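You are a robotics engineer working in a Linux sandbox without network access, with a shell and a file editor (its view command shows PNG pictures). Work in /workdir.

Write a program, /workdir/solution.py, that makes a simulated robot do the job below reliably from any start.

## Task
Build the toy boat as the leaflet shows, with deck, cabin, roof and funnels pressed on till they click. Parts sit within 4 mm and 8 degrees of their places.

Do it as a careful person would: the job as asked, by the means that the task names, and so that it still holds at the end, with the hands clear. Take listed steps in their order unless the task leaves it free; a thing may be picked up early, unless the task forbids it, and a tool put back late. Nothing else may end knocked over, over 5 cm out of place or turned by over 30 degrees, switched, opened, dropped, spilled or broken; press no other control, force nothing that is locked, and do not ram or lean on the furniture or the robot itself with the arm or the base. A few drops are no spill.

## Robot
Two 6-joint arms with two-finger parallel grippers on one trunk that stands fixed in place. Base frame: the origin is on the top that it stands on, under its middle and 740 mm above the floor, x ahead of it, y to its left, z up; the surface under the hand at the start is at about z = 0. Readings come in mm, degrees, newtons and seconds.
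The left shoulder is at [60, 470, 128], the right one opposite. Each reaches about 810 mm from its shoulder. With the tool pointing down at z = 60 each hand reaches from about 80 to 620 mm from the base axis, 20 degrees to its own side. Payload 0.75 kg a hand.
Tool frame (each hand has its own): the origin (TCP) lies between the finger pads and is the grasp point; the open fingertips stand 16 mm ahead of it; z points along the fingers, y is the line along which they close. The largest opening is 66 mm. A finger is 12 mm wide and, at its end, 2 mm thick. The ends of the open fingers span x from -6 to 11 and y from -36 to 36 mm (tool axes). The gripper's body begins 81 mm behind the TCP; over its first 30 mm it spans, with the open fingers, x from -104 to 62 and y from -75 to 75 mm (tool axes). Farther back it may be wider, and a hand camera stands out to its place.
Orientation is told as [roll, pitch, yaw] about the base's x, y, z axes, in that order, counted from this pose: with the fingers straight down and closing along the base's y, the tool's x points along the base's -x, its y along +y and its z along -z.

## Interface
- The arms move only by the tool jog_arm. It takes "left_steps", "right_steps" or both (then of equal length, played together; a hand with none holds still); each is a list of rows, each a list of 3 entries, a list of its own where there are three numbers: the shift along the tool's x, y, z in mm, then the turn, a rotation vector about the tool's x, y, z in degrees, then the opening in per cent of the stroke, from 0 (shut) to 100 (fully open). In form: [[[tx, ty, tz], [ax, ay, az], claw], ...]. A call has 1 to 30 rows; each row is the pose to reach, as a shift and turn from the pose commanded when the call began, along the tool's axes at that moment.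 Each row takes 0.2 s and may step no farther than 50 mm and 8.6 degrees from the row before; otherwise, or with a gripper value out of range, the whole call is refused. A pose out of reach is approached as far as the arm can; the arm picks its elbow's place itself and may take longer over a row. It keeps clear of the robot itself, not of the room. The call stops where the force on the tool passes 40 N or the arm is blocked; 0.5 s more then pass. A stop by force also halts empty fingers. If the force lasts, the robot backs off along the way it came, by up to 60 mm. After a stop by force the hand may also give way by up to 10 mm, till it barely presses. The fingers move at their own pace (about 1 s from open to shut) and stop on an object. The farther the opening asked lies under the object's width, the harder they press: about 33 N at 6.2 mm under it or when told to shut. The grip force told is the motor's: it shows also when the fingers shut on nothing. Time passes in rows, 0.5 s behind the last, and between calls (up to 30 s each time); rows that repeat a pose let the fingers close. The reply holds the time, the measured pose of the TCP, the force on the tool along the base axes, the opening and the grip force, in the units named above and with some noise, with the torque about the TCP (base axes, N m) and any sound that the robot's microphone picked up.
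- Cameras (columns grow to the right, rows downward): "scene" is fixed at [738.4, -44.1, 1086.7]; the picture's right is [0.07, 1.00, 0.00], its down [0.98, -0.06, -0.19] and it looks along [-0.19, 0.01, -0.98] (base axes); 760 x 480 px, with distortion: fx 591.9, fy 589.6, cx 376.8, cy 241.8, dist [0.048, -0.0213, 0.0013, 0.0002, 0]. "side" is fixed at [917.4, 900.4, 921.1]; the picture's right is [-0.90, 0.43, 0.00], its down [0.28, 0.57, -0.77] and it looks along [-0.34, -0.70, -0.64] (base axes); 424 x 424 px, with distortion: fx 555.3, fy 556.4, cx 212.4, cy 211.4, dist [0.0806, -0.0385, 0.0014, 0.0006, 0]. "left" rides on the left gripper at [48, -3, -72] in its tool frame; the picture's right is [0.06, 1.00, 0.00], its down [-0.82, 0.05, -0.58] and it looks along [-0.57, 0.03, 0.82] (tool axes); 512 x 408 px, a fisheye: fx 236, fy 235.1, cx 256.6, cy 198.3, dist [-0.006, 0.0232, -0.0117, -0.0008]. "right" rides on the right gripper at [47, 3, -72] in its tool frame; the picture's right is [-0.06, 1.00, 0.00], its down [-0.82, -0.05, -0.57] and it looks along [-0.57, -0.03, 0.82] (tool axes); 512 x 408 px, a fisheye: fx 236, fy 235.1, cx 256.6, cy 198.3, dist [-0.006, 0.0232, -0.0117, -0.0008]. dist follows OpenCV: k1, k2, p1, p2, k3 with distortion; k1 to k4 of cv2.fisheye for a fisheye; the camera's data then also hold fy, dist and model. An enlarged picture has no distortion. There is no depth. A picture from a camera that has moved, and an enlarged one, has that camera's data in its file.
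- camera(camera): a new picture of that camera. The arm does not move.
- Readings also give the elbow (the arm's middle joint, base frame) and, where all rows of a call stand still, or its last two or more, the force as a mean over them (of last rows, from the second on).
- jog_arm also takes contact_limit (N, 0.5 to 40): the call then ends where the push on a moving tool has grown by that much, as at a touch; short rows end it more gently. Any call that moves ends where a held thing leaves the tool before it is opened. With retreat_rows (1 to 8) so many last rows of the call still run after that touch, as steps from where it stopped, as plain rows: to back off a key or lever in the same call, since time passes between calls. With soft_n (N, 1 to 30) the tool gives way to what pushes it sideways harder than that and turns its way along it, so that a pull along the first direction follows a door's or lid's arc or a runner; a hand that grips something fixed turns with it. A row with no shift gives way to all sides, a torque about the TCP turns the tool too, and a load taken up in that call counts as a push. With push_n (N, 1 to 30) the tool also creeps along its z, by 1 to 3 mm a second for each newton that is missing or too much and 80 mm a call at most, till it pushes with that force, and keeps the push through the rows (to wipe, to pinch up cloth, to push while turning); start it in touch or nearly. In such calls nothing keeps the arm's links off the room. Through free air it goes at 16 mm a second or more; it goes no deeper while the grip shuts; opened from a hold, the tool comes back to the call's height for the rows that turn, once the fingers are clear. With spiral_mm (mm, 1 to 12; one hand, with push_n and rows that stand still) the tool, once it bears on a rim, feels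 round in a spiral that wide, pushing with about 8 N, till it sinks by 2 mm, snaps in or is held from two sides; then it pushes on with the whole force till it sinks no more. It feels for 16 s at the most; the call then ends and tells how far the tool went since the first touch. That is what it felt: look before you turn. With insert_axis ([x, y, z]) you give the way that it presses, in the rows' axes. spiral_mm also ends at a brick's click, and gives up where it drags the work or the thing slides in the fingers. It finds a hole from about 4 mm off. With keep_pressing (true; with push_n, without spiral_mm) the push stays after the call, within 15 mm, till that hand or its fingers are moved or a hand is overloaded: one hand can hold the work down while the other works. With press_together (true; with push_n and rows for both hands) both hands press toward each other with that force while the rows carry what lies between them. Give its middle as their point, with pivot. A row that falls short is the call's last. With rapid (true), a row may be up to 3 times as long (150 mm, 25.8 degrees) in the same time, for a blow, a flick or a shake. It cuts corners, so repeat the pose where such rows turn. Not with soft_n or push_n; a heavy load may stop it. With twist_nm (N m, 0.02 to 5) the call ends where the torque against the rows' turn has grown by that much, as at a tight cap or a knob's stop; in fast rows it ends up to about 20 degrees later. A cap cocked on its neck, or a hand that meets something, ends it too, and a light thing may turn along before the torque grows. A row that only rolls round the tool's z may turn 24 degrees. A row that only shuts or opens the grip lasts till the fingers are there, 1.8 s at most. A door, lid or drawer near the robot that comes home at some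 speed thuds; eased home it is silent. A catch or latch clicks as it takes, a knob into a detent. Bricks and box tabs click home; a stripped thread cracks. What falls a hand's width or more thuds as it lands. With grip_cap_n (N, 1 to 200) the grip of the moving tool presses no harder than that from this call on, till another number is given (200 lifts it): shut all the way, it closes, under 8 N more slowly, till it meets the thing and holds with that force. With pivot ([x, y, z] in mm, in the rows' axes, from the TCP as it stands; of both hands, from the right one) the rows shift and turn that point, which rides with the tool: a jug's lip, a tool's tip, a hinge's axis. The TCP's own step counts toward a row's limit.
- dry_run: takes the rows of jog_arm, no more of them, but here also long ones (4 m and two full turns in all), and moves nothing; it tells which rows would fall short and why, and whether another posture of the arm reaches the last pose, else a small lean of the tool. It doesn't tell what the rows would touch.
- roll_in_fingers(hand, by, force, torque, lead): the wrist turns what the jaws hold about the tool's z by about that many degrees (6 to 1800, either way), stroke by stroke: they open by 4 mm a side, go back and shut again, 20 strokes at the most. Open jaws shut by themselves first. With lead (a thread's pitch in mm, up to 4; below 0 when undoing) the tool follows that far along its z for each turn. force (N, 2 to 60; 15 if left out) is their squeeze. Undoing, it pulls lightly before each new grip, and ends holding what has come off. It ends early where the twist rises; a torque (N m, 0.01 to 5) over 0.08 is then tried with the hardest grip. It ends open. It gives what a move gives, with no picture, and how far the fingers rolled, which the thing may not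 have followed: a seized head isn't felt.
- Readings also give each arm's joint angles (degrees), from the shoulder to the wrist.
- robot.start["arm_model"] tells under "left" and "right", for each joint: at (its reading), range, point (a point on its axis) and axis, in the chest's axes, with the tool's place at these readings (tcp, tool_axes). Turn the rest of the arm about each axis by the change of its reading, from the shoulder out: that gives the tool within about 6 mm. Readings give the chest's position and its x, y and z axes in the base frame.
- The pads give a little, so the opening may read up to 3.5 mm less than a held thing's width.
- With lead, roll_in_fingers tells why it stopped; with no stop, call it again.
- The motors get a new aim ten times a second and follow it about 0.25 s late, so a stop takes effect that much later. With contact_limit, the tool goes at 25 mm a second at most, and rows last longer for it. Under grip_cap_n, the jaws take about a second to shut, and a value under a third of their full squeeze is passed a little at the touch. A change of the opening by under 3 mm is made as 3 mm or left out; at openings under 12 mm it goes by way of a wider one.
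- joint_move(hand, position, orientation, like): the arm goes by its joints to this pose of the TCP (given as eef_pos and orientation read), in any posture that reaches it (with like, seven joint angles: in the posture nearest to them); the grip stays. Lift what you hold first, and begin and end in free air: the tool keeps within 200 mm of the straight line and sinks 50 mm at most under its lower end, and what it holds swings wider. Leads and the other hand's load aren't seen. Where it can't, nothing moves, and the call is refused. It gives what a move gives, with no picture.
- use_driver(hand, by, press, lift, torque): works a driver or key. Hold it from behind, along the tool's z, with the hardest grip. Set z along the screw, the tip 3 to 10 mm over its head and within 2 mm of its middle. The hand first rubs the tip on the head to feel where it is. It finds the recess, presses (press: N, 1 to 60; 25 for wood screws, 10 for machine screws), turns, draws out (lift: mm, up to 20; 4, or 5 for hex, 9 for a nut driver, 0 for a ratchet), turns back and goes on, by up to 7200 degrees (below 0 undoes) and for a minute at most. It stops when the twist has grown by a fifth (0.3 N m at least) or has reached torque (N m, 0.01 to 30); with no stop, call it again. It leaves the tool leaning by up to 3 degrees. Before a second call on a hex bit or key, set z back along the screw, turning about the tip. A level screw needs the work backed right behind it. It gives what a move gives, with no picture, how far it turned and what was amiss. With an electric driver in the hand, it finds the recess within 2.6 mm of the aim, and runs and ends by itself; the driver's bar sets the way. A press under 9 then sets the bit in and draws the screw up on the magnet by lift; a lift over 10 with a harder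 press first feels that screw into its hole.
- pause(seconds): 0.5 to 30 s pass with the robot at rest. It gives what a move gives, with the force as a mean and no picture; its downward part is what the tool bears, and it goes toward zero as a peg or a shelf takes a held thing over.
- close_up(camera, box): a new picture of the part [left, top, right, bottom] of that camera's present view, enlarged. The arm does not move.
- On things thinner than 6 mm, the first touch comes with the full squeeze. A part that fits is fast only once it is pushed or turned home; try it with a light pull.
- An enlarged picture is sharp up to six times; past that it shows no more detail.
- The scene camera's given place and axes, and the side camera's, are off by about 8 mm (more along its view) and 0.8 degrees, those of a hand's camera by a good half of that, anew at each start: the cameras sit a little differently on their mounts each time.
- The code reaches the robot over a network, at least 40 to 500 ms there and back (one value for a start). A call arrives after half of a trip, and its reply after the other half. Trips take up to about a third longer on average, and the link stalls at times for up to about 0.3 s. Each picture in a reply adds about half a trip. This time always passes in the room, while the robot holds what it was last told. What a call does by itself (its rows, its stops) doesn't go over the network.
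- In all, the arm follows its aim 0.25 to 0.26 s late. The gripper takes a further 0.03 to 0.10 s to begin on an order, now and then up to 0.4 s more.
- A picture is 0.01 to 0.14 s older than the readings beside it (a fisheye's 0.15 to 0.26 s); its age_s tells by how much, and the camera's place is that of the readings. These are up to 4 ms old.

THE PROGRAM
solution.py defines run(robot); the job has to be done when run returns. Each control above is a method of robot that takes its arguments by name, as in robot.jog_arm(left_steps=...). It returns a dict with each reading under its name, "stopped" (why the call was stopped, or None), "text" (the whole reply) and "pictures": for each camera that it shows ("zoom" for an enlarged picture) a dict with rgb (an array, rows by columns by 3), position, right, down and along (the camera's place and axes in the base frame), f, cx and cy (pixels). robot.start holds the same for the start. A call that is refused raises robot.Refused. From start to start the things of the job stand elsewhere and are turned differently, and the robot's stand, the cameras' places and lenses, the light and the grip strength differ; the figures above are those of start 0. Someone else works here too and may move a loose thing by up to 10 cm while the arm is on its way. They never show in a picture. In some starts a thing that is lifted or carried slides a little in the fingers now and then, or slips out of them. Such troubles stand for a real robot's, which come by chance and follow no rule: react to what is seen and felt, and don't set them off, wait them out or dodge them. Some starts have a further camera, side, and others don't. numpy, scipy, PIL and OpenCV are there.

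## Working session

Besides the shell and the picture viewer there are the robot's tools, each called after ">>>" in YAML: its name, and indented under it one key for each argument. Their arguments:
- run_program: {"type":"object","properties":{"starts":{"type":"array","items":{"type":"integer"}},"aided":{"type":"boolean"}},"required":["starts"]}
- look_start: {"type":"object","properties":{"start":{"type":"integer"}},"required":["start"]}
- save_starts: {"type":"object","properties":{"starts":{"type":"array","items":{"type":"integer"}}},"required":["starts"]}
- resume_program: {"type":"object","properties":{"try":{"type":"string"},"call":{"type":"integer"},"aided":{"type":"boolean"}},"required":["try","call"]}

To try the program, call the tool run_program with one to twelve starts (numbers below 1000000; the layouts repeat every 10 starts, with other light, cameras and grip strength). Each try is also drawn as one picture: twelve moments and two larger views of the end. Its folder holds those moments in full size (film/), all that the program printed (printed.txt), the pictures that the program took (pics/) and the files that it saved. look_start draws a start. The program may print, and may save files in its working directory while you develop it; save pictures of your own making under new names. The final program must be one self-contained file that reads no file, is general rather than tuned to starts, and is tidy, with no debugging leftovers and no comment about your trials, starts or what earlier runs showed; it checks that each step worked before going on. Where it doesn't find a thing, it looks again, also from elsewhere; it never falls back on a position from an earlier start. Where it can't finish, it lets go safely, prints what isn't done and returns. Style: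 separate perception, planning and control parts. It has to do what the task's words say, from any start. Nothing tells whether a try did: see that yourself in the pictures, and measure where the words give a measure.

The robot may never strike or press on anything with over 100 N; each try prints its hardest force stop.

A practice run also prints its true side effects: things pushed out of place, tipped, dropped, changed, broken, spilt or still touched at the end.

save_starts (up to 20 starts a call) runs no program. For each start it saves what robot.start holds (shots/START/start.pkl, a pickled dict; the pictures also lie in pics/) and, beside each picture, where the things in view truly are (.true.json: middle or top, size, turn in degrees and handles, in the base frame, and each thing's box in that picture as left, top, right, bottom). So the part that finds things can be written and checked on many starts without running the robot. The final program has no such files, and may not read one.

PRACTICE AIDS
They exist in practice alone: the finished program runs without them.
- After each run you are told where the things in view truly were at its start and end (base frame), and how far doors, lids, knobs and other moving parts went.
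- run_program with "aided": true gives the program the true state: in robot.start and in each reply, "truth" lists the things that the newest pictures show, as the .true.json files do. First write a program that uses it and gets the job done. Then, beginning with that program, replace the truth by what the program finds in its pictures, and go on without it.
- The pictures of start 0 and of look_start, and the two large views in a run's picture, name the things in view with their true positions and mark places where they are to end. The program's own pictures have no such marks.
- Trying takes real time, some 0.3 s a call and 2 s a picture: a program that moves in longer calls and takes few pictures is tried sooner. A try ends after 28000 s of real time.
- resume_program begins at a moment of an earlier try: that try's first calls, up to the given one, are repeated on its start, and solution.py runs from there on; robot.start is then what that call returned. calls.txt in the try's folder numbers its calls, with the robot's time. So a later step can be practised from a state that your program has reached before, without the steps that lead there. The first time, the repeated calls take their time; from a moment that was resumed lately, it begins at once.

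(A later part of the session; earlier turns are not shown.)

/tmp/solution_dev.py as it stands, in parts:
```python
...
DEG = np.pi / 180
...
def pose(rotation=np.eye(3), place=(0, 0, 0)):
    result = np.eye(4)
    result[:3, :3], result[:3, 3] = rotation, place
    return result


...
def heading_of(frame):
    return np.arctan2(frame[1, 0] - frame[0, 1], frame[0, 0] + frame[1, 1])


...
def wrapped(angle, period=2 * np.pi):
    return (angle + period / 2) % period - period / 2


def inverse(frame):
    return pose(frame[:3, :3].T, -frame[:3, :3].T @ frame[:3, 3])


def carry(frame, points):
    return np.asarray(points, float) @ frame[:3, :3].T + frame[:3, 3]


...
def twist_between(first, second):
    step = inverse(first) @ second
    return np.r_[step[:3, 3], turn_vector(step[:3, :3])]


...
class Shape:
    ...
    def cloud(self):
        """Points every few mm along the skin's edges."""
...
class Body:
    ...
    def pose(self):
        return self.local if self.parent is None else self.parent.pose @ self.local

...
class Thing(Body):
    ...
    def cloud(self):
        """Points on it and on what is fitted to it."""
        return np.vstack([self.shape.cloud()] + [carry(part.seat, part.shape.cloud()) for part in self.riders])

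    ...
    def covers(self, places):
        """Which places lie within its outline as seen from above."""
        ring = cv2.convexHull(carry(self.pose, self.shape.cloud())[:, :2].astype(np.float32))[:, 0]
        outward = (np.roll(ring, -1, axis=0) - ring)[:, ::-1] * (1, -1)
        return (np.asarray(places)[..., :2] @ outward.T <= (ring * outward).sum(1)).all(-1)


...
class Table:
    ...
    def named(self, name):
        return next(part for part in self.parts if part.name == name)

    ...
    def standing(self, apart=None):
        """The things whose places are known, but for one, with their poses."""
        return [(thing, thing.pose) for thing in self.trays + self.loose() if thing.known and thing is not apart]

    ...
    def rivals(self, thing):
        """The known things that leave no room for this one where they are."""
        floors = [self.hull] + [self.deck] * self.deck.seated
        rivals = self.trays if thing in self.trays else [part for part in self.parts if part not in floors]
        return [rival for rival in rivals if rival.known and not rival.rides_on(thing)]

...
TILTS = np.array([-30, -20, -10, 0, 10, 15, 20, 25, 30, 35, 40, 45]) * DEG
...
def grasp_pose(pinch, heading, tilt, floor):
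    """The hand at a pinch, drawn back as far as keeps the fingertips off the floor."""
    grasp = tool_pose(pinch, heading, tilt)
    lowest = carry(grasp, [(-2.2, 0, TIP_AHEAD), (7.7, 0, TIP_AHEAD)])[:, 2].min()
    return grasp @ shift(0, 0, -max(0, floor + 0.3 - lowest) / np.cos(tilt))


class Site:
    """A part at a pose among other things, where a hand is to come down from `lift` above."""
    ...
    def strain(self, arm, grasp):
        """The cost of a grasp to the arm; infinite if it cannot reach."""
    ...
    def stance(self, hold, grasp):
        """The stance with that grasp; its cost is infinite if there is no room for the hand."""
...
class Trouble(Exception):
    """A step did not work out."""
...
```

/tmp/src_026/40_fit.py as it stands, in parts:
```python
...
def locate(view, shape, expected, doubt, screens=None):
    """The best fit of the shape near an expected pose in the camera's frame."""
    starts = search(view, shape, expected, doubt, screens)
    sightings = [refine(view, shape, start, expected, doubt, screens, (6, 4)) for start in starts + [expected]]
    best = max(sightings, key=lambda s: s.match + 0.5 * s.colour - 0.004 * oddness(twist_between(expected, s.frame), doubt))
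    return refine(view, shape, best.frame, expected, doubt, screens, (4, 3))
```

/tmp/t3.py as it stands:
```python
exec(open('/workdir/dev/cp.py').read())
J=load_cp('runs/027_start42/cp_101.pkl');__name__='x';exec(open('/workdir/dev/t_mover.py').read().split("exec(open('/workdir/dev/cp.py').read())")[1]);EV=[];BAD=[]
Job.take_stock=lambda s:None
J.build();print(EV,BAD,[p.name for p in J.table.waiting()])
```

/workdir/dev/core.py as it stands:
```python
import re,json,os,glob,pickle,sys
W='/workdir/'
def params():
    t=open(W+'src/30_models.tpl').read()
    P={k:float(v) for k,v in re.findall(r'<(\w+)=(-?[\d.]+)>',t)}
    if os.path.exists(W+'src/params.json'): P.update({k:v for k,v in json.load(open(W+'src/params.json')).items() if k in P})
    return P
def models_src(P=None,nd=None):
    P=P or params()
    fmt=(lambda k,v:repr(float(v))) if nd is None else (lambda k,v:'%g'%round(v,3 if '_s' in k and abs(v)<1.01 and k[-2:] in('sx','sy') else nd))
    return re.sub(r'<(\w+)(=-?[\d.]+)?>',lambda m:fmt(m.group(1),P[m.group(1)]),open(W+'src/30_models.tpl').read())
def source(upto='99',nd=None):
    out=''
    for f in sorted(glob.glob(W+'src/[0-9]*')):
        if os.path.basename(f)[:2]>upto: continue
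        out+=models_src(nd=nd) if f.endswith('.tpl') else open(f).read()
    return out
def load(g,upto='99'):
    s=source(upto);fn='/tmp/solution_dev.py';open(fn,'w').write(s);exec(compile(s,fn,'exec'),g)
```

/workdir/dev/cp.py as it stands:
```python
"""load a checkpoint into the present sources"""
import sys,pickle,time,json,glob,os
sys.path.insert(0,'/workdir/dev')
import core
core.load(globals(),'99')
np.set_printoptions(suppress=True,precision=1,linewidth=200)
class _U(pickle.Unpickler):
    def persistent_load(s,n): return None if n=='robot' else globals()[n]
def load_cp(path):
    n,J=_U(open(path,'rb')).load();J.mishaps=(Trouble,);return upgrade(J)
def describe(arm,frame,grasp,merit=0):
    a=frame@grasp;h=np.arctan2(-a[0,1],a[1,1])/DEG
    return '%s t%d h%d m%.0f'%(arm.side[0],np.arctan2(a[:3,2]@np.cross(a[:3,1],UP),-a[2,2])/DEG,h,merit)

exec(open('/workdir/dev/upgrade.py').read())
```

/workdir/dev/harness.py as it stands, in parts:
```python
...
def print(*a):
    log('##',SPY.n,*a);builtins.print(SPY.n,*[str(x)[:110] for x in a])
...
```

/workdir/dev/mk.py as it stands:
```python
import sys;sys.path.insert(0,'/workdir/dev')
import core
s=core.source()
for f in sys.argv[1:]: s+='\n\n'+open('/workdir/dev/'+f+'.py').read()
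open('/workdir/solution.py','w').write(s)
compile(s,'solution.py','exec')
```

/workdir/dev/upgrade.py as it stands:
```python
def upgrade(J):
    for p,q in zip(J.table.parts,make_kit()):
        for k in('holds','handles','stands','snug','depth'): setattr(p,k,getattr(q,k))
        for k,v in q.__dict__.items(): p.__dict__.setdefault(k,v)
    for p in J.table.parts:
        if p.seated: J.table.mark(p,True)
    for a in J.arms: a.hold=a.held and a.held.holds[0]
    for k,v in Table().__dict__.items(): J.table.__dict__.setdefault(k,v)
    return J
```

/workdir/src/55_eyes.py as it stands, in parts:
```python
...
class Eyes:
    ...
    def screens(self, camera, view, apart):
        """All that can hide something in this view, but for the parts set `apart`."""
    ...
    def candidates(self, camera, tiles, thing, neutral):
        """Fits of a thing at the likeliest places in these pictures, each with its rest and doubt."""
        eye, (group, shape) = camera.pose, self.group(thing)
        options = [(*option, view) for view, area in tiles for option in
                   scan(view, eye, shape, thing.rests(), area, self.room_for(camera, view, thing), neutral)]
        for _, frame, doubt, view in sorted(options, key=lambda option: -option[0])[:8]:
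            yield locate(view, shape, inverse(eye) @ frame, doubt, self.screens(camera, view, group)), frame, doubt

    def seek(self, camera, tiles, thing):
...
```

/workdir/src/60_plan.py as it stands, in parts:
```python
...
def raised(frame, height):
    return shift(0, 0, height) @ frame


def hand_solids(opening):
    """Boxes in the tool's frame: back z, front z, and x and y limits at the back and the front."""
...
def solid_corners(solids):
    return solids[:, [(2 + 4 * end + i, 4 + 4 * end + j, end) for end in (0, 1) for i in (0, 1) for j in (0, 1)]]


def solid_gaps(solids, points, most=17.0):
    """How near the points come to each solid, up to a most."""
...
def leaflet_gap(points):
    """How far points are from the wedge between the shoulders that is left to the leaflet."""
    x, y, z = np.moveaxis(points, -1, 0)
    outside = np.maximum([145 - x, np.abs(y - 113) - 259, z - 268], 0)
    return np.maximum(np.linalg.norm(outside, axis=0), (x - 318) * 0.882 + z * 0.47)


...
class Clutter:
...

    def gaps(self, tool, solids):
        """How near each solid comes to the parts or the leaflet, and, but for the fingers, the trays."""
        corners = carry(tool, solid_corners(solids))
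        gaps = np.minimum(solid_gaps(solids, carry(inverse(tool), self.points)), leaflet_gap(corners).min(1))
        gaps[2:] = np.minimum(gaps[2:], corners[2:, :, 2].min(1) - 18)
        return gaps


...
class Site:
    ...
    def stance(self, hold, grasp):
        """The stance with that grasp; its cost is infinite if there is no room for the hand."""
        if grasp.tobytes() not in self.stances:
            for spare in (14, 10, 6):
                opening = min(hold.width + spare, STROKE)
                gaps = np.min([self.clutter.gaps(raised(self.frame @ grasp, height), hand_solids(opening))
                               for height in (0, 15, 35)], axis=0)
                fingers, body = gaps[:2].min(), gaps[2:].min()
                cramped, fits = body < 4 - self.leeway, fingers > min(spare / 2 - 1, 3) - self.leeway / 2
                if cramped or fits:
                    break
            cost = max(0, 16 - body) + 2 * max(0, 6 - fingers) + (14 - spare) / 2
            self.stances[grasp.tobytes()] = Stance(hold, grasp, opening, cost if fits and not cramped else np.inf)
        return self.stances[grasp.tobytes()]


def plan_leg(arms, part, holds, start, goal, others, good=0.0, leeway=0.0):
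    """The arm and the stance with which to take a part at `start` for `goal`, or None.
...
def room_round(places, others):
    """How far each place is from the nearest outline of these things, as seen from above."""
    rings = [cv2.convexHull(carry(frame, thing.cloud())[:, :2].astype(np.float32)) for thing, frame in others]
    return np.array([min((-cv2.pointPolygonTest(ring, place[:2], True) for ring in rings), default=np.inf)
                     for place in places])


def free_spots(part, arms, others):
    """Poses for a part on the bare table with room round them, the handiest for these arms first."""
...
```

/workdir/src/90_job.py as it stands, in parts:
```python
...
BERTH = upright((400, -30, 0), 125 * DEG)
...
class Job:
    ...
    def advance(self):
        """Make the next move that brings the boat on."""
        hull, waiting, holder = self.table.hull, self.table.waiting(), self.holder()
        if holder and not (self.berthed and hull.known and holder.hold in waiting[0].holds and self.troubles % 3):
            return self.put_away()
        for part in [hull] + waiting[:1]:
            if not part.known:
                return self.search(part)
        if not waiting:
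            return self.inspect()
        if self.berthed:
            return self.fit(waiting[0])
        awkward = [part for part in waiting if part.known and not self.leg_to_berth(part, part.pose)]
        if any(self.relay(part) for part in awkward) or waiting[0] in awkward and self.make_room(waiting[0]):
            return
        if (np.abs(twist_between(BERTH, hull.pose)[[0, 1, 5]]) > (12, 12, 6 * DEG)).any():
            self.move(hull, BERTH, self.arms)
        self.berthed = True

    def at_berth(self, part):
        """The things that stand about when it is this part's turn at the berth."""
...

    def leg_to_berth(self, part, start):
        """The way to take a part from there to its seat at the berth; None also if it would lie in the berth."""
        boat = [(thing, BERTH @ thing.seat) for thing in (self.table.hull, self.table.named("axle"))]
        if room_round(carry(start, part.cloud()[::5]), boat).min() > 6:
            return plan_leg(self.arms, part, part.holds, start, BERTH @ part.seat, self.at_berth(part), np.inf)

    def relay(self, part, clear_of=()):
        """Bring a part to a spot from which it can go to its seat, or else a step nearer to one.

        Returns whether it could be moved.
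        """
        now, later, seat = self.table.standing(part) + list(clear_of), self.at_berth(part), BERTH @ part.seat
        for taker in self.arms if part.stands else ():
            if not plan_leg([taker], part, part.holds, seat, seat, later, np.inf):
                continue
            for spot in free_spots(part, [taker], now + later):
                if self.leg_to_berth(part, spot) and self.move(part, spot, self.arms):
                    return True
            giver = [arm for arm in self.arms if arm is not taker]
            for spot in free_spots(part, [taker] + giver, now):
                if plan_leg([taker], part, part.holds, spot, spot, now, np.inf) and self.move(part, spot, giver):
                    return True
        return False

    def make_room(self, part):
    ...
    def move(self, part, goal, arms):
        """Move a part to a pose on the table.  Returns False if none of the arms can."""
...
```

View /workdir/start0/pics/000_scene.png

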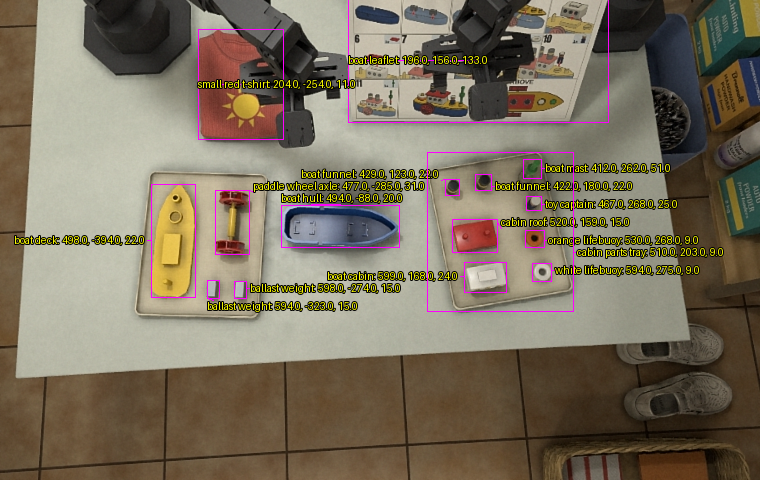

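```bash
cd /workdir && cat > /tmp/t4.py <<'EOF'
exec(open('/workdir/dev/cp.py').read())
J=load_cp('runs/027_start42/cp_101.pkl');T=J.table
for p in T.trays+T.parts: print(p.name,p.known,p.pose[:3,3],heading_of(p.pose)/DEG)
p=T.named('white buoy');o=T.standing(p)
for lee in (0,3,6):
    S=Site(p,p.pose,o,45,lee)
    for arm in J.arms:
        ok=[]
        for hold in p.holds+p.handles:
          for tilt in TILTS:
            for h in hold.headings:
                g=grasp_pose(hold.pinch,h,tilt,p.foot)
                if np.isfinite(S.strain(arm,g)) and np.isfinite(S.stance(hold,g).cost): ok.append('t%d/h%d'%(round(tilt/DEG),wrapped(h+heading_of(p.pose))/DEG))
        print(lee,arm.side,ok)
EOF
OMP_NUM_THREADS=1 python /tmp/t4.py; grep -n "" runs/027_start42/log.txt | grep -v "see \|trim" | head -40 | cut -c1-200
```

```text
tray True [507.9 181.5  -0.5] 88.25912284718733
tray True [ 520.1 -329.3    0.9] 84.84521120351624
hull True [481.7 -82.5  -0. ] 76.47273195462425
aft weight True [ 610.4 -262.6    4. ] -5.136609089964401
fore weight True [ 605.9 -312.1    4. ] -4.083392609526395
axle True [ 488.7 -273.5   29.4] -5.004044497814844
deck True [ 509.7 -382.4    3.6] 174.8694411596592
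cabin True [591.1 134.2   3.9] 88.44584944546466
roof True [510.7 136.    4. ] 88.38336425844943
aft funnel True [417.6 172.4   4.1] 88.52234276890985
fore funnel True [417.5 172.4   4.2] 88.51912524266207
orange buoy True [ 351.7 -259.4    0.2] 73.35756863819282
white buoy True [331.1  72.4   0.1] 28.372554036764527
captain True [474.9 252.8   4. ] 88.5048758587612
mast True [420.1 254.4   4. ] 88.50889523263682
0 right []
0 left ['t-10/h13']
3 right []
3 left ['t-10/h13']
6 right ['t-30/h-106', 't-30/h-91', 't-30/h-76', 't-30/h-61', 't-30/h-46', 't-20/h-91', 't-20/h-76', 't-20/h-61', 't-20/h-46', 't-10/h-91', 't-10/h-76', 't-10/h-61', 't10/h73', 't10/h88', 't10/h103', 't10/h118', 't15/h73', 't15/h88', 't15/h103', 't15/h118', 't15/h-1', 't20/h73', 't20/h88', 't20/h103', 't20/h118', 't20/h133', 't25/h58', 't25/h73', 't25/h88', 't25/h103', 't25/h118', 't25/h133', 't30/h73', 't30/h88', 't30/h103', 't30/h118', 't30/h133', 't35/h73', 't35/h88', 't35/h103', 't35/h118', 't35/h133', 't40/h73', 't40/h88', 't40/h103', 't40/h118', 't40/h133']
6 left ['t-30/h43', 't-30/h58', 't-30/h73', 't-30/h88', 't-30/h103', 't-30/h-61', 't-30/h-46', 't-20/h28', 't-20/h43', 't-20/h58', 't-20/h73', 't-20/h88', 't-20/h103', 't-20/h148', 't-20/h163', 't-10/h28', 't-10/h43', 't-10/h58', 't-10/h73', 't-10/h88', 't-10/h103', 't-10/h148', 't-10/h163', 't-10/h178', 't-10/h-166', 't-10/h-151', 't-10/h-136', 't-10/h-121', 't-10/h-106', 't-10/h-91', 't-10/h-76', 't-10/h-1', 't-10/h13', 't0/h28', 't0/h43', 't0/h58', 't0/h73', 't0/h88', 't0/h103', 't0/h148', 't0/h163', 't0/h178', 't0/h-166', 't0/h-151', 't0/h-136', 't0/h-121', 't0/h-106', 't0/h-91', 't0/h-76', 't0/h-61', 't0/h-46', 't0/h-31', 't0/h-16', 't0/h-1', 't0/h13', 't10/h28', 't10/h43', 't10/h58', 't10/h73', 't10/h88', 't10/h103', 't10/h163', 't10/h178',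 't10/h-166', 't10/h-151', 't10/h-136', 't10/h-121', 't10/h-106', 't10/h-91', 't10/h-76', 't10/h-61', 't10/h-46', 't10/h-31', 't10/h-16', 't10/h-1', 't10/h13', 't15/h28', 't15/h43', 't15/h58', 't15/h73', 't15/h88', 't15/h-166', 't15/h-151', 't15/h-136', 't15/h-121', 't15/h-106', 't15/h-91', 't15/h-76', 't15/h-61', 't15/h-46', 't15/h-31', 't15/h-16', 't15/h-1', 't15/h13', 't20/h28', 't20/h58', 't20/h-151', 't20/h-136', 't20/h-121', 't20/h-106', 't20/h-91', 't20/h-76', 't20/h-61', 't20/h-46', 't20/h-31', 't20/h-16', 't25/h-151', 't25/h-136', 't25/h-121', 't25/h-106', 't25/h-91', 't25/h-76', 't25/h-61', 't25/h-46', 't25/h-31', 't30/h-136', 't30/h-121', 't30/h-106', 't30/h-91', 't30/h-76', 't30/h-61', 't30/h-46', 't35/h103', 't35/h148', 't35/h-136', 't35/h-121', 't35/h-106', 't35/h-91', 't35/h-76', 't35/h-61', 't40/h88', 't40/h163', 't40/h-136', 't40/h-121', 't40/h-106', 't40/h-91', 't40/h-76', 't40/h-61']
1:   found 16 scene tray m0.85 c0.00 [512.9 167.8   0. ] h89 lean0
2:   found 17 scene tray m0.84 c0.00 [ 523.7 -332.8    0.3] h85 lean0
3:   found 17 scene hull m0.87 c0.82 [478.9 -87.1  -0.1] h77 lean1
4:   found 17 scene deck m0.85 c0.98 [ 505.8 -388.2    3.6] h175 lean1
5:   found 17 scene axle m0.86 c0.92 [ 484.8 -279.3   29.5] h-5 lean0
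6:   found 17 scene roof m0.91 c1.00 [504.7 130.3   4. ] h89 lean0
7:   found 18 scene cabin m0.84 c0.47 [587.3 129.6   4. ] h89 lean1
8:   found 18 scene orange buoy m0.94 c0.90 [532.4 237.2   4. ] h89 lean0
9:   found 18 scene white buoy m0.92 c0.92 [596.6 235.6   4. ] h89 lean0
10:   found 18 scene aft weight m0.86 c0.94 [ 608.3 -267.1    4. ] h-5 lean0
11:   found 18 scene fore weight m0.81 c0.94 [ 604.1 -316.6    4. ] h-4 lean0
12:   found 19 scene aft funnel m0.89 c0.34 [413.3 166.8   4.1] h89 lean0
13:   found 20 scene fore funnel m0.89 c0.35 [413.5 166.6   4.2] h89 lean0
14:   found 21 scene mast m0.75 c0.57 [415.8 248.5   4. ] h89 lean0
15:   found 22 scene captain m0.89 c0.68 [470.6 247.1   4. ] h89 lean0
16:== checkpoint call 22 t 16.8 real 77 cpu 18
17:-- take 22 orange buoy [532.6 236.7   4. ] left t29 h-91 cost0 open46
24:   held 30.4
28:== checkpoint call 45 t 75.2 real 136 cpu 25
29:-- take 45 orange buoy [390.8  -2.    0.5] right t10 h58 cost0 open46
34:   held 31.5
37:== checkpoint call 67 t 111.1 real 180 cpu 28
38:-- take 67 white buoy [602.1 240.4   4. ] left t30 h-16 cost0 open46
44:   held 30.6
48:== checkpoint call 92 t 157.1 real 228 cpu 34
49:-- take 92 white buoy [391.6  -1.7   1. ] right t9 h58 cost0 open46
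52:## 95 Trouble: the white buoy is not where it was
53:   found 101 scene white buoy m0.77 c0.17 [331.1  72.4   0.1] h28 lean0
54:== checkpoint call 101 t 175.7 real 252 cpu 38
55:-- take 101 hull [481.7 -82.5  -0. ] right t10 h76 cost0 open18
60:   held 3.9
64:== checkpoint call 124 t 221.6 real 308 cpu 49
65:-- take 124 aft weight [ 605.8 -263.8    4. ] right t10 h-5 cost0 open30
70:   held 15.1
```

```bash
cd /workdir && cp -r src /tmp/src_029 && python - <<'EOF'
import re
def sub(path,old,new):
    s=open(path).read();assert s.count(old)==1,(path,old,s.count(old));open(path,'w').write(s.replace(old,new))
sub('src/60_plan.py','''    def gaps(self, tool, solids):
        """How near each solid comes to the parts or the leaflet, and, but for the fingers, the trays."""
        corners = carry(tool, solid_corners(solids))
        gaps = np.minimum(solid_gaps(solids, carry(inverse(tool), self.points)), leaflet_gap(corners).min(1))
''','''    def gaps(self, tool, solids, leeway=0.0):
        """How near each solid comes to the parts or the leaflet, and, but for the fingers, the trays."""
        corners = carry(tool, solid_corners(solids))
        gaps = np.minimum(solid_gaps(solids, carry(inverse(tool), self.points)), leaflet_gap(corners).min(1) + 3 * leeway)
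''')
sub('src/60_plan.py','''raised(self.frame @ grasp, height), hand_solids(opening))
''','''raised(self.frame @ grasp, height), hand_solids(opening), self.leeway)
''')
sub('src/90_job.py','''            giver = [arm for arm in self.arms if arm is not taker]
            for spot in free_spots(part, [taker] + giver, now):
                if plan_leg([taker], part, part.holds, spot, spot, now, np.inf) and self.move(part, spot, giver):
                    return True
        return False
''','''            giver, middles = [arm for arm in self.arms if arm is not taker], []
            for spot in free_spots(part, [taker] + giver, now):
                if plan_leg([taker], part, part.holds, spot, spot, now, np.inf):
                    middles.append(spot)
                    if self.move(part, spot, giver):
                        return True
            for spot in free_spots(part, giver, now):
                onward = (plan_leg(giver, part, part.holds + part.handles, spot, middle, now, np.inf) for middle in middles[:3])
                if any(onward) and self.move(part, spot, giver):
                    return True
        return False
''')
sub('src/90_job.py','''        if (np.abs(twist_between(BERTH, hull.pose)[[0, 1, 5]]) > (12, 12, 6 * DEG)).any():
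            self.move(hull, BERTH, self.arms)
''','''        if (np.abs(twist_between(BERTH, hull.pose)[[0, 1, 5]]) > (12, 12, 6 * DEG)).any():
            if any(self.in_berth(part, part.pose) for part in awkward):
                raise Trouble("the berth cannot be cleared")
            self.move(hull, BERTH, self.arms)
''')
sub('src/90_job.py','''    def leg_to_berth(self, part, start):
        """The way to take a part from there to its seat at the berth; None also if it would lie in the berth."""
        boat = [(thing, BERTH @ thing.seat) for thing in (self.table.hull, self.table.named("axle"))]
        if room_round(carry(start, part.cloud()[::5]), boat).min() > 6:
''','''    def in_berth(self, part, frame):
        """Whether a part at that pose lies where the boat is to stand."""
        boat = [(thing, BERTH @ thing.seat) for thing in (self.table.hull, self.table.named("axle"))]
        return room_round(carry(frame, part.cloud()[::5]), boat).min() < 6

    def leg_to_berth(self, part, start):
        """The way to take a part from there to its seat at the berth; None also if it would lie in the berth."""
        if not self.in_berth(part, start):
''')
sub('src/55_eyes.py','''            yield locate(view, shape, inverse(eye) @ frame, doubt, self.screens(camera, view, group)), frame, doubt
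''','''            sighting = locate(view, shape, inverse(eye) @ frame, doubt, self.screens(camera, view, group))
            if not any(rival.covers((eye @ sighting.frame)[:3, 3]) for rival in self.table.rivals(thing)):
                yield sighting, frame, doubt
''')
EOF
time OMP_NUM_THREADS=1 python /tmp/t3.py; cat dev/t_survey.py; cat src/40_fit.py
```

```text
['l:white b>350,60', 'r:white b>380,-160', 'r:hull>400,-30', 'r:aft wei', 'r:fore we', 'r:axle', 'r:deck', 'l:cabin', 'l:roof', 'l:aft fun', 'l:fore fu', 'r:orange ', 'r:white b', 'l:captain', 'l:mast'] [] []
from t_plan import *
np.set_printoptions(suppress=True,precision=1,linewidth=250)
for i in map(int,sys.argv[1].split(',')):
  d=pickle.load(open(f'runs/017_start{i}/survey.pkl','rb'));T=layout(i%10)+[t for k in d for t in d[k][2]]
  for ci,cn in enumerate(sys.argv[2].split(',')):
    if cn not in d: continue
    r=Fake(i);W=World();arms=[Arm(r,s,W) for s in('right','left')];tb=Table();E=Eyes(r,W,arms,tb);cam=next(c for c in E.fixed if c.name==cn);t0=time.time()
    tiles=[(View(d[cn+k][0],cam.whole.cast),np.array(a)) for k,a in (('R',(322,700,-500,5)),('L',(322,700,-155,350)))]
    shots=[]
    def cv(c,frame,thing): shots.append(thing.name[:5]);return min(tiles,key=lambda t:abs(t[1][2:].mean()-frame[1,3]))[0]
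    E.close_view=cv
    order=tb.trays+sorted(tb.parts,key=lambda p:-np.prod(np.ptp(p.shape.cloud(),axis=0)[:2]))
    res=[E.seek(cam,tiles,p) or p.known for p in order];out=[]
    for p,ok in zip(order,res):
        if not ok: out.append(p.name+' MISSING');continue
        t=min((t for t in T if NAMES.get(p.name,'tray') in t['name']),key=lambda t:np.linalg.norm(np.array(t['centre'][:2])-p.pose[:2,3]))
        e=p.pose[:2,3]-t['centre'][:2];out.append('%s %d,%d%s'%(p.name[:4],*e,' %d'%(wrapped(heading_of(p.pose)-t['yaw']*DEG,p.period)/DEG) if p.period else ''))
    print(i,cn,shots,'%.0fs'%(time.time()-t0),'|'.join(out),flush=True)

# ======================================================================================
# Perception: finding a shape's pose in a picture
# ======================================================================================

def ramp(value, low, high):
    return np.clip((value - low) / (high - low), 0, 1)


class View:
    """A picture with its camera's optics."""

    def __init__(self, picture, cast=(0.03, -0.13)):
        self.rgb = np.asarray(picture["rgb"])[..., :3].astype(np.float32)
        self.size = np.array(self.rgb.shape[1::-1])
        axes = np.array([picture["right"], picture["down"], picture["along"]], float).T
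        self.told = pose(Rotation.from_matrix(axes).as_matrix(), picture["position"])
        self.focal = np.array([picture["f"], picture.get("fy") or picture["f"]], float)
        self.centre = np.array([picture["cx"], picture["cy"]], float)
        self.model = picture.get("model")
        self.dist = np.array(picture["dist"], float) if self.model else None
        self.cast = cast
        self.layers = {}

    def project(self, points):
        x, y, z = np.moveaxis(np.asarray(points), -1, 0)
        k = self.dist
        if self.model == "fisheye":
            radius = np.maximum(np.hypot(x, y), 1e-9)
            angle = np.arctan2(radius, z)
            a2 = angle * angle
            gain = angle * (1 + a2 * (k[0] + a2 * (k[1] + a2 * (k[2] + a2 * k[3])))) / radius
            u, v = x * gain, y * gain
        else:
            u, v = x / np.maximum(z, 1e-3), y / np.maximum(z, 1e-3)
            if self.model:
                r2 = np.minimum(u * u + v * v, 2.0)
                gain = 1 + r2 * (k[0] + r2 * (k[1] + r2 * k[4]))
                u, v = (u * gain + 2 * k[2] * u * v + k[3] * (r2 + 2 * u * u),
                        v * gain + k[2] * (r2 + 2 * v * v) + 2 * k[3] * u * v)
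        return np.stack([u, v], -1) * self.focal + self.centre

    def rays(self, pixels):
        """Unit directions in the camera's frame."""
        pixels = np.asarray(pixels, float)
        plane = (pixels - self.centre) / self.focal
        for _ in range(6):
            if self.model == "fisheye":
                angle = np.maximum(np.linalg.norm(plane, axis=-1, keepdims=True), 1e-9)
                rays = np.concatenate([plane * np.sin(angle) / angle, np.cos(angle)], -1)
            else:
                rays = unit(np.concatenate([plane, np.ones_like(plane[..., :1])], -1))
            plane = plane + (pixels - self.project(rays)) / self.focal
        return rays

    def shows(self, points, margin=4):
        pixels = self.project(points)
        return ((pixels > margin) & (pixels < self.size - 1 - margin)).all(-1) & (unit(points)[..., 2] > 0.5)

    def layer(self, name, make):
        if name not in self.layers:
            self.layers[name] = make()
        return self.layers[name]

    def tones(self):
        """Brightness and two colour differences, scaled so that faint edges weigh alike."""
        def make():
            r, g, b = np.moveaxis(self.rgb, -1, 0)
            tones = np.dstack([(r + g + b) / 3, 1.2 * (r - g), 1.2 * ((r + g) / 2 - b)])
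            return cv2.GaussianBlur(tones, (0, 0), 0.7)
        return self.layer("tones", make)

    def chroma(self):
        """Log brightness, and log red and blue over green as they differ from the table top's."""
        def make():
            r, g, b = np.moveaxis(np.log(cv2.GaussianBlur(self.rgb, (0, 0), 0.8) + 4), -1, 0)
            return np.maximum(np.maximum(r, g), b), r - g - self.cast[0], b - g - self.cast[1]
        return self.layer("chroma", make)

    def likeness(self, paint):
        """How much each pixel looks like that paint, 0 to 1."""
        def make():
            light, red, blue = self.chroma()
            dark = np.percentile(light[::4, ::4], 80) - light
            if paint == BLUE:
                return ramp(blue - red, 0.15, 0.45) * ramp(blue, 0.08, 0.2) * ramp(red, 0.03, -0.05)
            if paint == YELLOW:
                return ramp(-blue, 0.22, 0.5) * ramp(red, -0.1, 0.0) * ramp(red, 0.55, 0.4)
            if paint == RED:
                return ramp(red, 0.25, 0.6) * ramp(blue / np.maximum(red, 0.1), -0.55, -0.35)
            if paint == ORANGE:
                return ramp(red, 0.25, 0.55) * ramp(blue / np.maximum(red, 0.1), -0.25, -0.5)
            if paint == GREEN:
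                return ramp(-red, 0.12, 0.35) * ramp(blue, 0.05, -0.1)
            if paint == BLACK:
                return ramp(dark, 0.25, 1.0) * ramp(np.hypot(red, blue), 0.5, 0.35)
            if paint == NAVY:
                return ramp(dark, 0.3, 0.8) * ramp(blue, 0.15, 0.35) * ramp(red, -0.6, -0.4)
            if paint == WHITE:
                return ramp(blue, -0.07, 0.01) * ramp(np.hypot(red, blue), 0.3, 0.18) * ramp(dark, 0.9, 0.5)
            if paint == GREY:
                return ramp(blue, -0.04, 0.08) * ramp(np.hypot(red, blue), 0.42, 0.3) * ramp(dark, 1.4, 1.0)
            return np.zeros_like(light)
        return self.layer(paint, lambda: make().astype(np.float32))


def sample(image, pixels):
    pixels = np.asarray(pixels, np.float32)
    return cv2.remap(image, pixels[..., 0], pixels[..., 1], cv2.INTER_LINEAR, borderMode=cv2.BORDER_REPLICATE)


class Sighting:
    """A fitted pose in the camera's frame, what the picture tells about it, and how well it fits.

    match: how much of the outline lies on edges; share: how much of the outline is in view
    tint: how well the paint suits inside the outline; colour: how much better than outside it
    """

    def __init__(self, frame, information=np.zeros((6, 6)), match=0.0, share=0.0, tint=0.0, colour=0.0):
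        self.frame, self.information = frame, information
        self.match, self.share, self.tint, self.colour = match, share, tint, colour


def edge_candidates(view, outline, frame, reach):
    """The likeliest picture edges across each outline point: offsets in pixels and strengths."""
    pixels, normal, tangent, scale = outline.in_picture(view, frame)
    steps = np.arange(-reach - 2, reach + 3)
    lines = pixels[:, None] + steps[:, None] * normal[:, None]
    tones = sum(sample(view.tones(), lines + k * tangent[:, None]) for k in (-3, -1.5, 0, 1.5, 3)) / 5
    slope = np.linalg.norm(tones[:, 2:] - tones[:, :-2], axis=2) / 2
    before, here, after = slope[:, :-2], slope[:, 1:-1], slope[:, 2:]
    offsets = steps[2:-2] + np.clip((after - before) / np.maximum(2 * (2 * here - before - after), 1e-6), -0.5, 0.5)
    faint = 0.8 + 0.012 * tones[:, 2:-2, 0]
    strength = (here >= before) * (here > after) * ramp(here / faint, 0.5, 1.5) * (here / (here + 4 * faint))
    paints = np.tile([1.0, 0.0], (len(pixels), 1))
    for paint in set(outline.paint[outline.border]) - {PLAIN}:
        rows = outline.border & (outline.paint == paint)
        inner, outer = (sample(view.likeness(paint), lines[rows, 2:-2] + k * normal[rows, None]) for k in (-3, 3))
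        trust, least = (0.5, 0.3) if paint in NEUTRAL else (0.85, 0.05)
        strength[rows] *= 1.5 * np.clip(1 - trust + trust * (inner - outer), least, 1)
        paints[rows] = np.c_[inner[:, reach], (inner - outer)[:, reach]]
    best = np.argsort(-strength, axis=1)[:, :4]
    return np.take_along_axis(offsets, best, 1), np.take_along_axis(strength, best, 1), scale, paints


def refine(view, shape, frame, expected, doubt, screens=None, reaches=(7, 4, 3)):
    """Fit the outline to the picture's edges, held by an expected pose and its covariance."""
    belief = np.linalg.inv(doubt)
    for reach in reaches:
        outline = Outline(view, shape, frame, screens)
        if len(outline.points) < 12:
            return Sighting(frame)
        offsets, strength, scale, paints = edge_candidates(view, outline, frame, reach)
        slopes = np.c_[outline.normals, np.cross(outline.points, outline.normals)] * scale[:, None]
        softness = (outline.blur * scale) ** 2
        strayed, step = twist_between(expected, frame), np.zeros(6)
        for width in np.geomspace(reach / 2, max(reach / 5, 0.8), 6):
            misses = offsets - (slopes @ step)[:, None]
            odds = strength * np.exp(-misses ** 2 / (2 * (width ** 2 + softness))[:, None])
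            odds /= odds.sum(1, keepdims=True) + 0.06
            trust = outline.weight / (2 * width ** 2 + 4 * softness + (0.25 * scale) ** 2)
            information = slopes.T @ (slopes * (trust * odds.sum(1))[:, None])
            pull = slopes.T @ (trust * (odds * offsets).sum(1))
            step = np.linalg.solve(information + belief, pull - belief @ strayed)
        frame = twisted(frame, step)
    tinted = outline.weight * (outline.border & (outline.paint != PLAIN))
    sighting = Sighting(frame, information, np.average(odds.sum(1), weights=outline.weight + 1e-9),
                        outline.weight.sum() / outline.whole, *np.average(paints, 0, tinted + 1e-9))
    sighting.detail = outline, slopes, trust * odds.sum(1), (odds * misses).sum(1) / (odds.sum(1) + 1e-9)
    return sighting


def evidence(view, paints, grain):
    """Coarse maps for the search, `grain` pixels a cell: edges by direction, and paints."""
    def shrunk(image):
        return cv2.resize(image, None, fx=1 / grain, fy=1 / grain, interpolation=cv2.INTER_AREA)

    def edges():
        fine = max(1, grain // 2)
        tones = cv2.resize(view.tones(), None, fx=1 / fine, fy=1 / fine, interpolation=cv2.INTER_AREA)
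        du, dv = cv2.Sobel(tones, -1, 1, 0) / 8, cv2.Sobel(tones, -1, 0, 1) / 8
        uu, uv, vv = (du * du).sum(2), (du * dv).sum(2), (dv * dv).sum(2)
        total = uu + vv + 1e-6
        strength = total / (total + (2 + 0.035 * tones[..., 0]) ** 2)
        maps = []
        for angle in np.arange(8) * np.pi / 8:
            c, s = np.cos(angle), np.sin(angle)
            aligned = strength * np.clip((c * c * uu + 2 * c * s * uv + s * s * vv) / total, 0, 1) ** 4
            aligned = cv2.dilate(aligned.astype(np.float32), np.ones((2 + (grain > 1),) * 2))
            maps.append(cv2.resize(aligned, shrunk(view.rgb[..., 0]).shape[::-1], interpolation=cv2.INTER_AREA))
        return np.array([cv2.GaussianBlur(m, (0, 0), 0.7) for m in maps])

    tints = {p: view.layer((p, grain), lambda: cv2.GaussianBlur(shrunk(view.likeness(p)), (0, 0), 0.7)) for p in paints}
    return view.layer(("edges", grain), edges), tints


class Template:
    """A few points of an outline, to judge quickly how well each of many poses suits a picture."""

    def __init__(self, view, outline, frame, count):
        self.view, self.random = view, np.random.default_rng(len(outline.points))
        marks = np.cumsum(outline.weight) / outline.weight.sum()
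        chosen = np.searchsorted(marks, (np.arange(count) + 0.5) / count)
        self.pixels, self.across, _, self.scale = (values[chosen] for values in outline.in_picture(view, frame))
        self.points, self.normals = outline.points[chosen], outline.normals[chosen]
        self.paint = np.where(outline.border, outline.paint, PLAIN)[chosen]
        self.bins = np.round(np.arctan2(self.across[:, 1], self.across[:, 0]) * 8 / np.pi).astype(int) % 8

    def scores(self, placed, grain, neutral):
        """One score for each copy of the points, placed in the camera's frame.

        `neutral` is the weight of paints that light and shade can mimic.
        """
        edges, tints = evidence(self.view, set(self.paint) - {PLAIN}, grain)
        cells = (self.view.project(placed) + 0.5) / grain
        limit = np.array(edges.shape[:0:-1]) - 1
        whole = np.clip(cells, 0, limit).astype(int)
        total = edges[self.bins, whole[..., 1], whole[..., 0]].sum(1)
        for tint, image in tints.items():
            rows = self.paint == tint
            inner, outer = (np.clip(cells[:, rows] + k * self.across[rows], 0, limit).astype(int) for k in (-1.5, 1.5))
            contrast = image[inner[..., 1], inner[..., 0]] - image[outer[..., 1], outer[..., 0]]
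            total += (neutral if tint in NEUTRAL else 1.5) * contrast.sum(1)
        return total / len(self.points)


def search(view, shape, expected, doubt, screens=None, keep=3):
    """The poses within the doubt whose outlines suit the picture best, from coarse to fine."""
    outline = Outline(view, shape, expected, screens, gap=2.0)
    if len(outline.points) < 12:
        return []
    template = Template(view, outline, expected, 140)
    points, normals, random = template.points, template.normals, template.random
    root = np.linalg.cholesky(doubt)
    slopes = np.c_[normals, np.cross(points, normals)] * template.scale[:, None] @ root
    sways, modes = np.linalg.eigh(slopes.T @ slopes / len(points))
    sways, root = np.sqrt(np.maximum(sways, 1e-9)), root @ modes
    extent = np.sqrt(max(np.linalg.eigvalsh(np.cov(template.pixels.T))[0], 1))

    def scores(draws, grain):
        twists = draws @ root.T
        moved = points @ Rotation.from_rotvec(twists[:, 3:]).as_matrix().transpose(0, 2, 1) + twists[:, None, :3]
        return template.scores(carry(expected, moved), grain, 0.5) - 0.004 * (draws ** 2).sum(1)

    grain = int(2 ** np.clip(np.round(np.log2(min(sways[-1] / 2, extent / 3))), 1, 4))
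    draws = 1.3 * random.standard_normal((2500, 6))
    while True:
        for _ in range(2):
            order = np.argsort(-scores(draws, grain))[:400]
            leaders = []
            while len(order) and len(leaders) < 12:
                leaders.append(draws[order[0]])
                order = order[np.linalg.norm((draws[order] - leaders[-1]) * sways, axis=1) > 1.2 * grain]
            stride = np.minimum(0.7 * grain / sways, 0.6)
            draws = np.vstack([leaders, np.repeat(leaders, 60, axis=0) + stride * random.standard_normal((60 * len(leaders), 6))])
        if grain <= 2:
            return [twisted(expected, root @ leader) for leader in leaders[:keep]]
        grain //= 2


def scan(view, eye, shape, rests, area, ground, neutral):
    """The likeliest poses of a shape that lies somewhere in an area, each with its score and doubt.

    The rests are its poses on a floor at the origin, up to 15 degrees apart; `eye` is the camera's
    pose, and `ground` tells the floor's height at places, or NaN where there is no room.
    """
    radius = max(np.linalg.norm(carry(rest, shape.cloud())[:, :2], axis=1).max() for rest in rests)
    pitch, to_camera = np.clip(radius / 6, 2.5, 8), inverse(eye)
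    count = int(7 * DEG * radius / pitch) + 1
    sways = (np.arange(count) - (count - 1) / 2) * 15 * DEG / count
    spots = np.mgrid[area[0]:area[1]:pitch, area[2]:area[3]:pitch, 0:1].reshape(3, -1).T
    spots[:, 2] = ground(spots)
    spots = spots[view.shows(carry(to_camera, spots), 10)]
    cells = np.floor((spots[:, :2] - area[::2]) / (0.33 * eye[2, 3])) @ (1, 100)
    found = []
    for cell in np.unique(cells):
        places = spots[cells == cell]
        middle, offsets = shift(*places.mean(0)), (places @ eye[:3, :3]).astype(np.float32)
        grain = max(2, round(pitch * view.focal[0] / np.linalg.norm(middle[:3, 3] - eye[:3, 3])))
        for rest in rests:
            frame = to_camera @ middle @ rest
            template = Template(view, Outline(view, shape, frame, gap=2.0, clipped=False), frame, 64)
            for swayed in (upright((0, 0, 0), sway) @ rest for sway in sways):
                points = carry(to_camera @ swayed, template.points).astype(np.float32)
                scores = template.scores(points + offsets[:, None], grain, neutral)
                for _ in range(3):
                    best = scores.argmax()
                    found.append((scores[best], shift(*places[best]) @ swayed))
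                    scores[np.linalg.norm(places - places[best], axis=1) < radius] = -np.inf
    found.sort(key=lambda entry: -entry[0])
    leaders = []
    for score, frame in found:
        if len(leaders) == 12 or score < 0.45 * found[0][0]:
            break
        steps = [twist_between(other, frame) for _, other, _ in leaders]
        if all(np.linalg.norm(step[:3]) > 0.6 * radius or np.linalg.norm(step[3:]) > 35 * DEG for step in steps):
            leaders.append((score, frame, resting_spread(frame, pitch, 6, 2.5, 1)))
    return leaders


def locate(view, shape, expected, doubt, screens=None):
    """The best fit of the shape near an expected pose in the camera's frame."""
    starts = search(view, shape, expected, doubt, screens)
    sightings = [refine(view, shape, start, expected, doubt, screens, (6, 4)) for start in starts + [expected]]
    best = max(sightings, key=lambda s: s.match + 0.5 * s.colour - 0.004 * oddness(twist_between(expected, s.frame), doubt))
    return refine(view, shape, best.frame, expected, doubt, screens, (4, 3))

real	0m13.739s
user	0m13.487s
sys	0m0.061s
```

```bash
cd /workdir && python dev/mk.py harness
```

```text
(no output)
```

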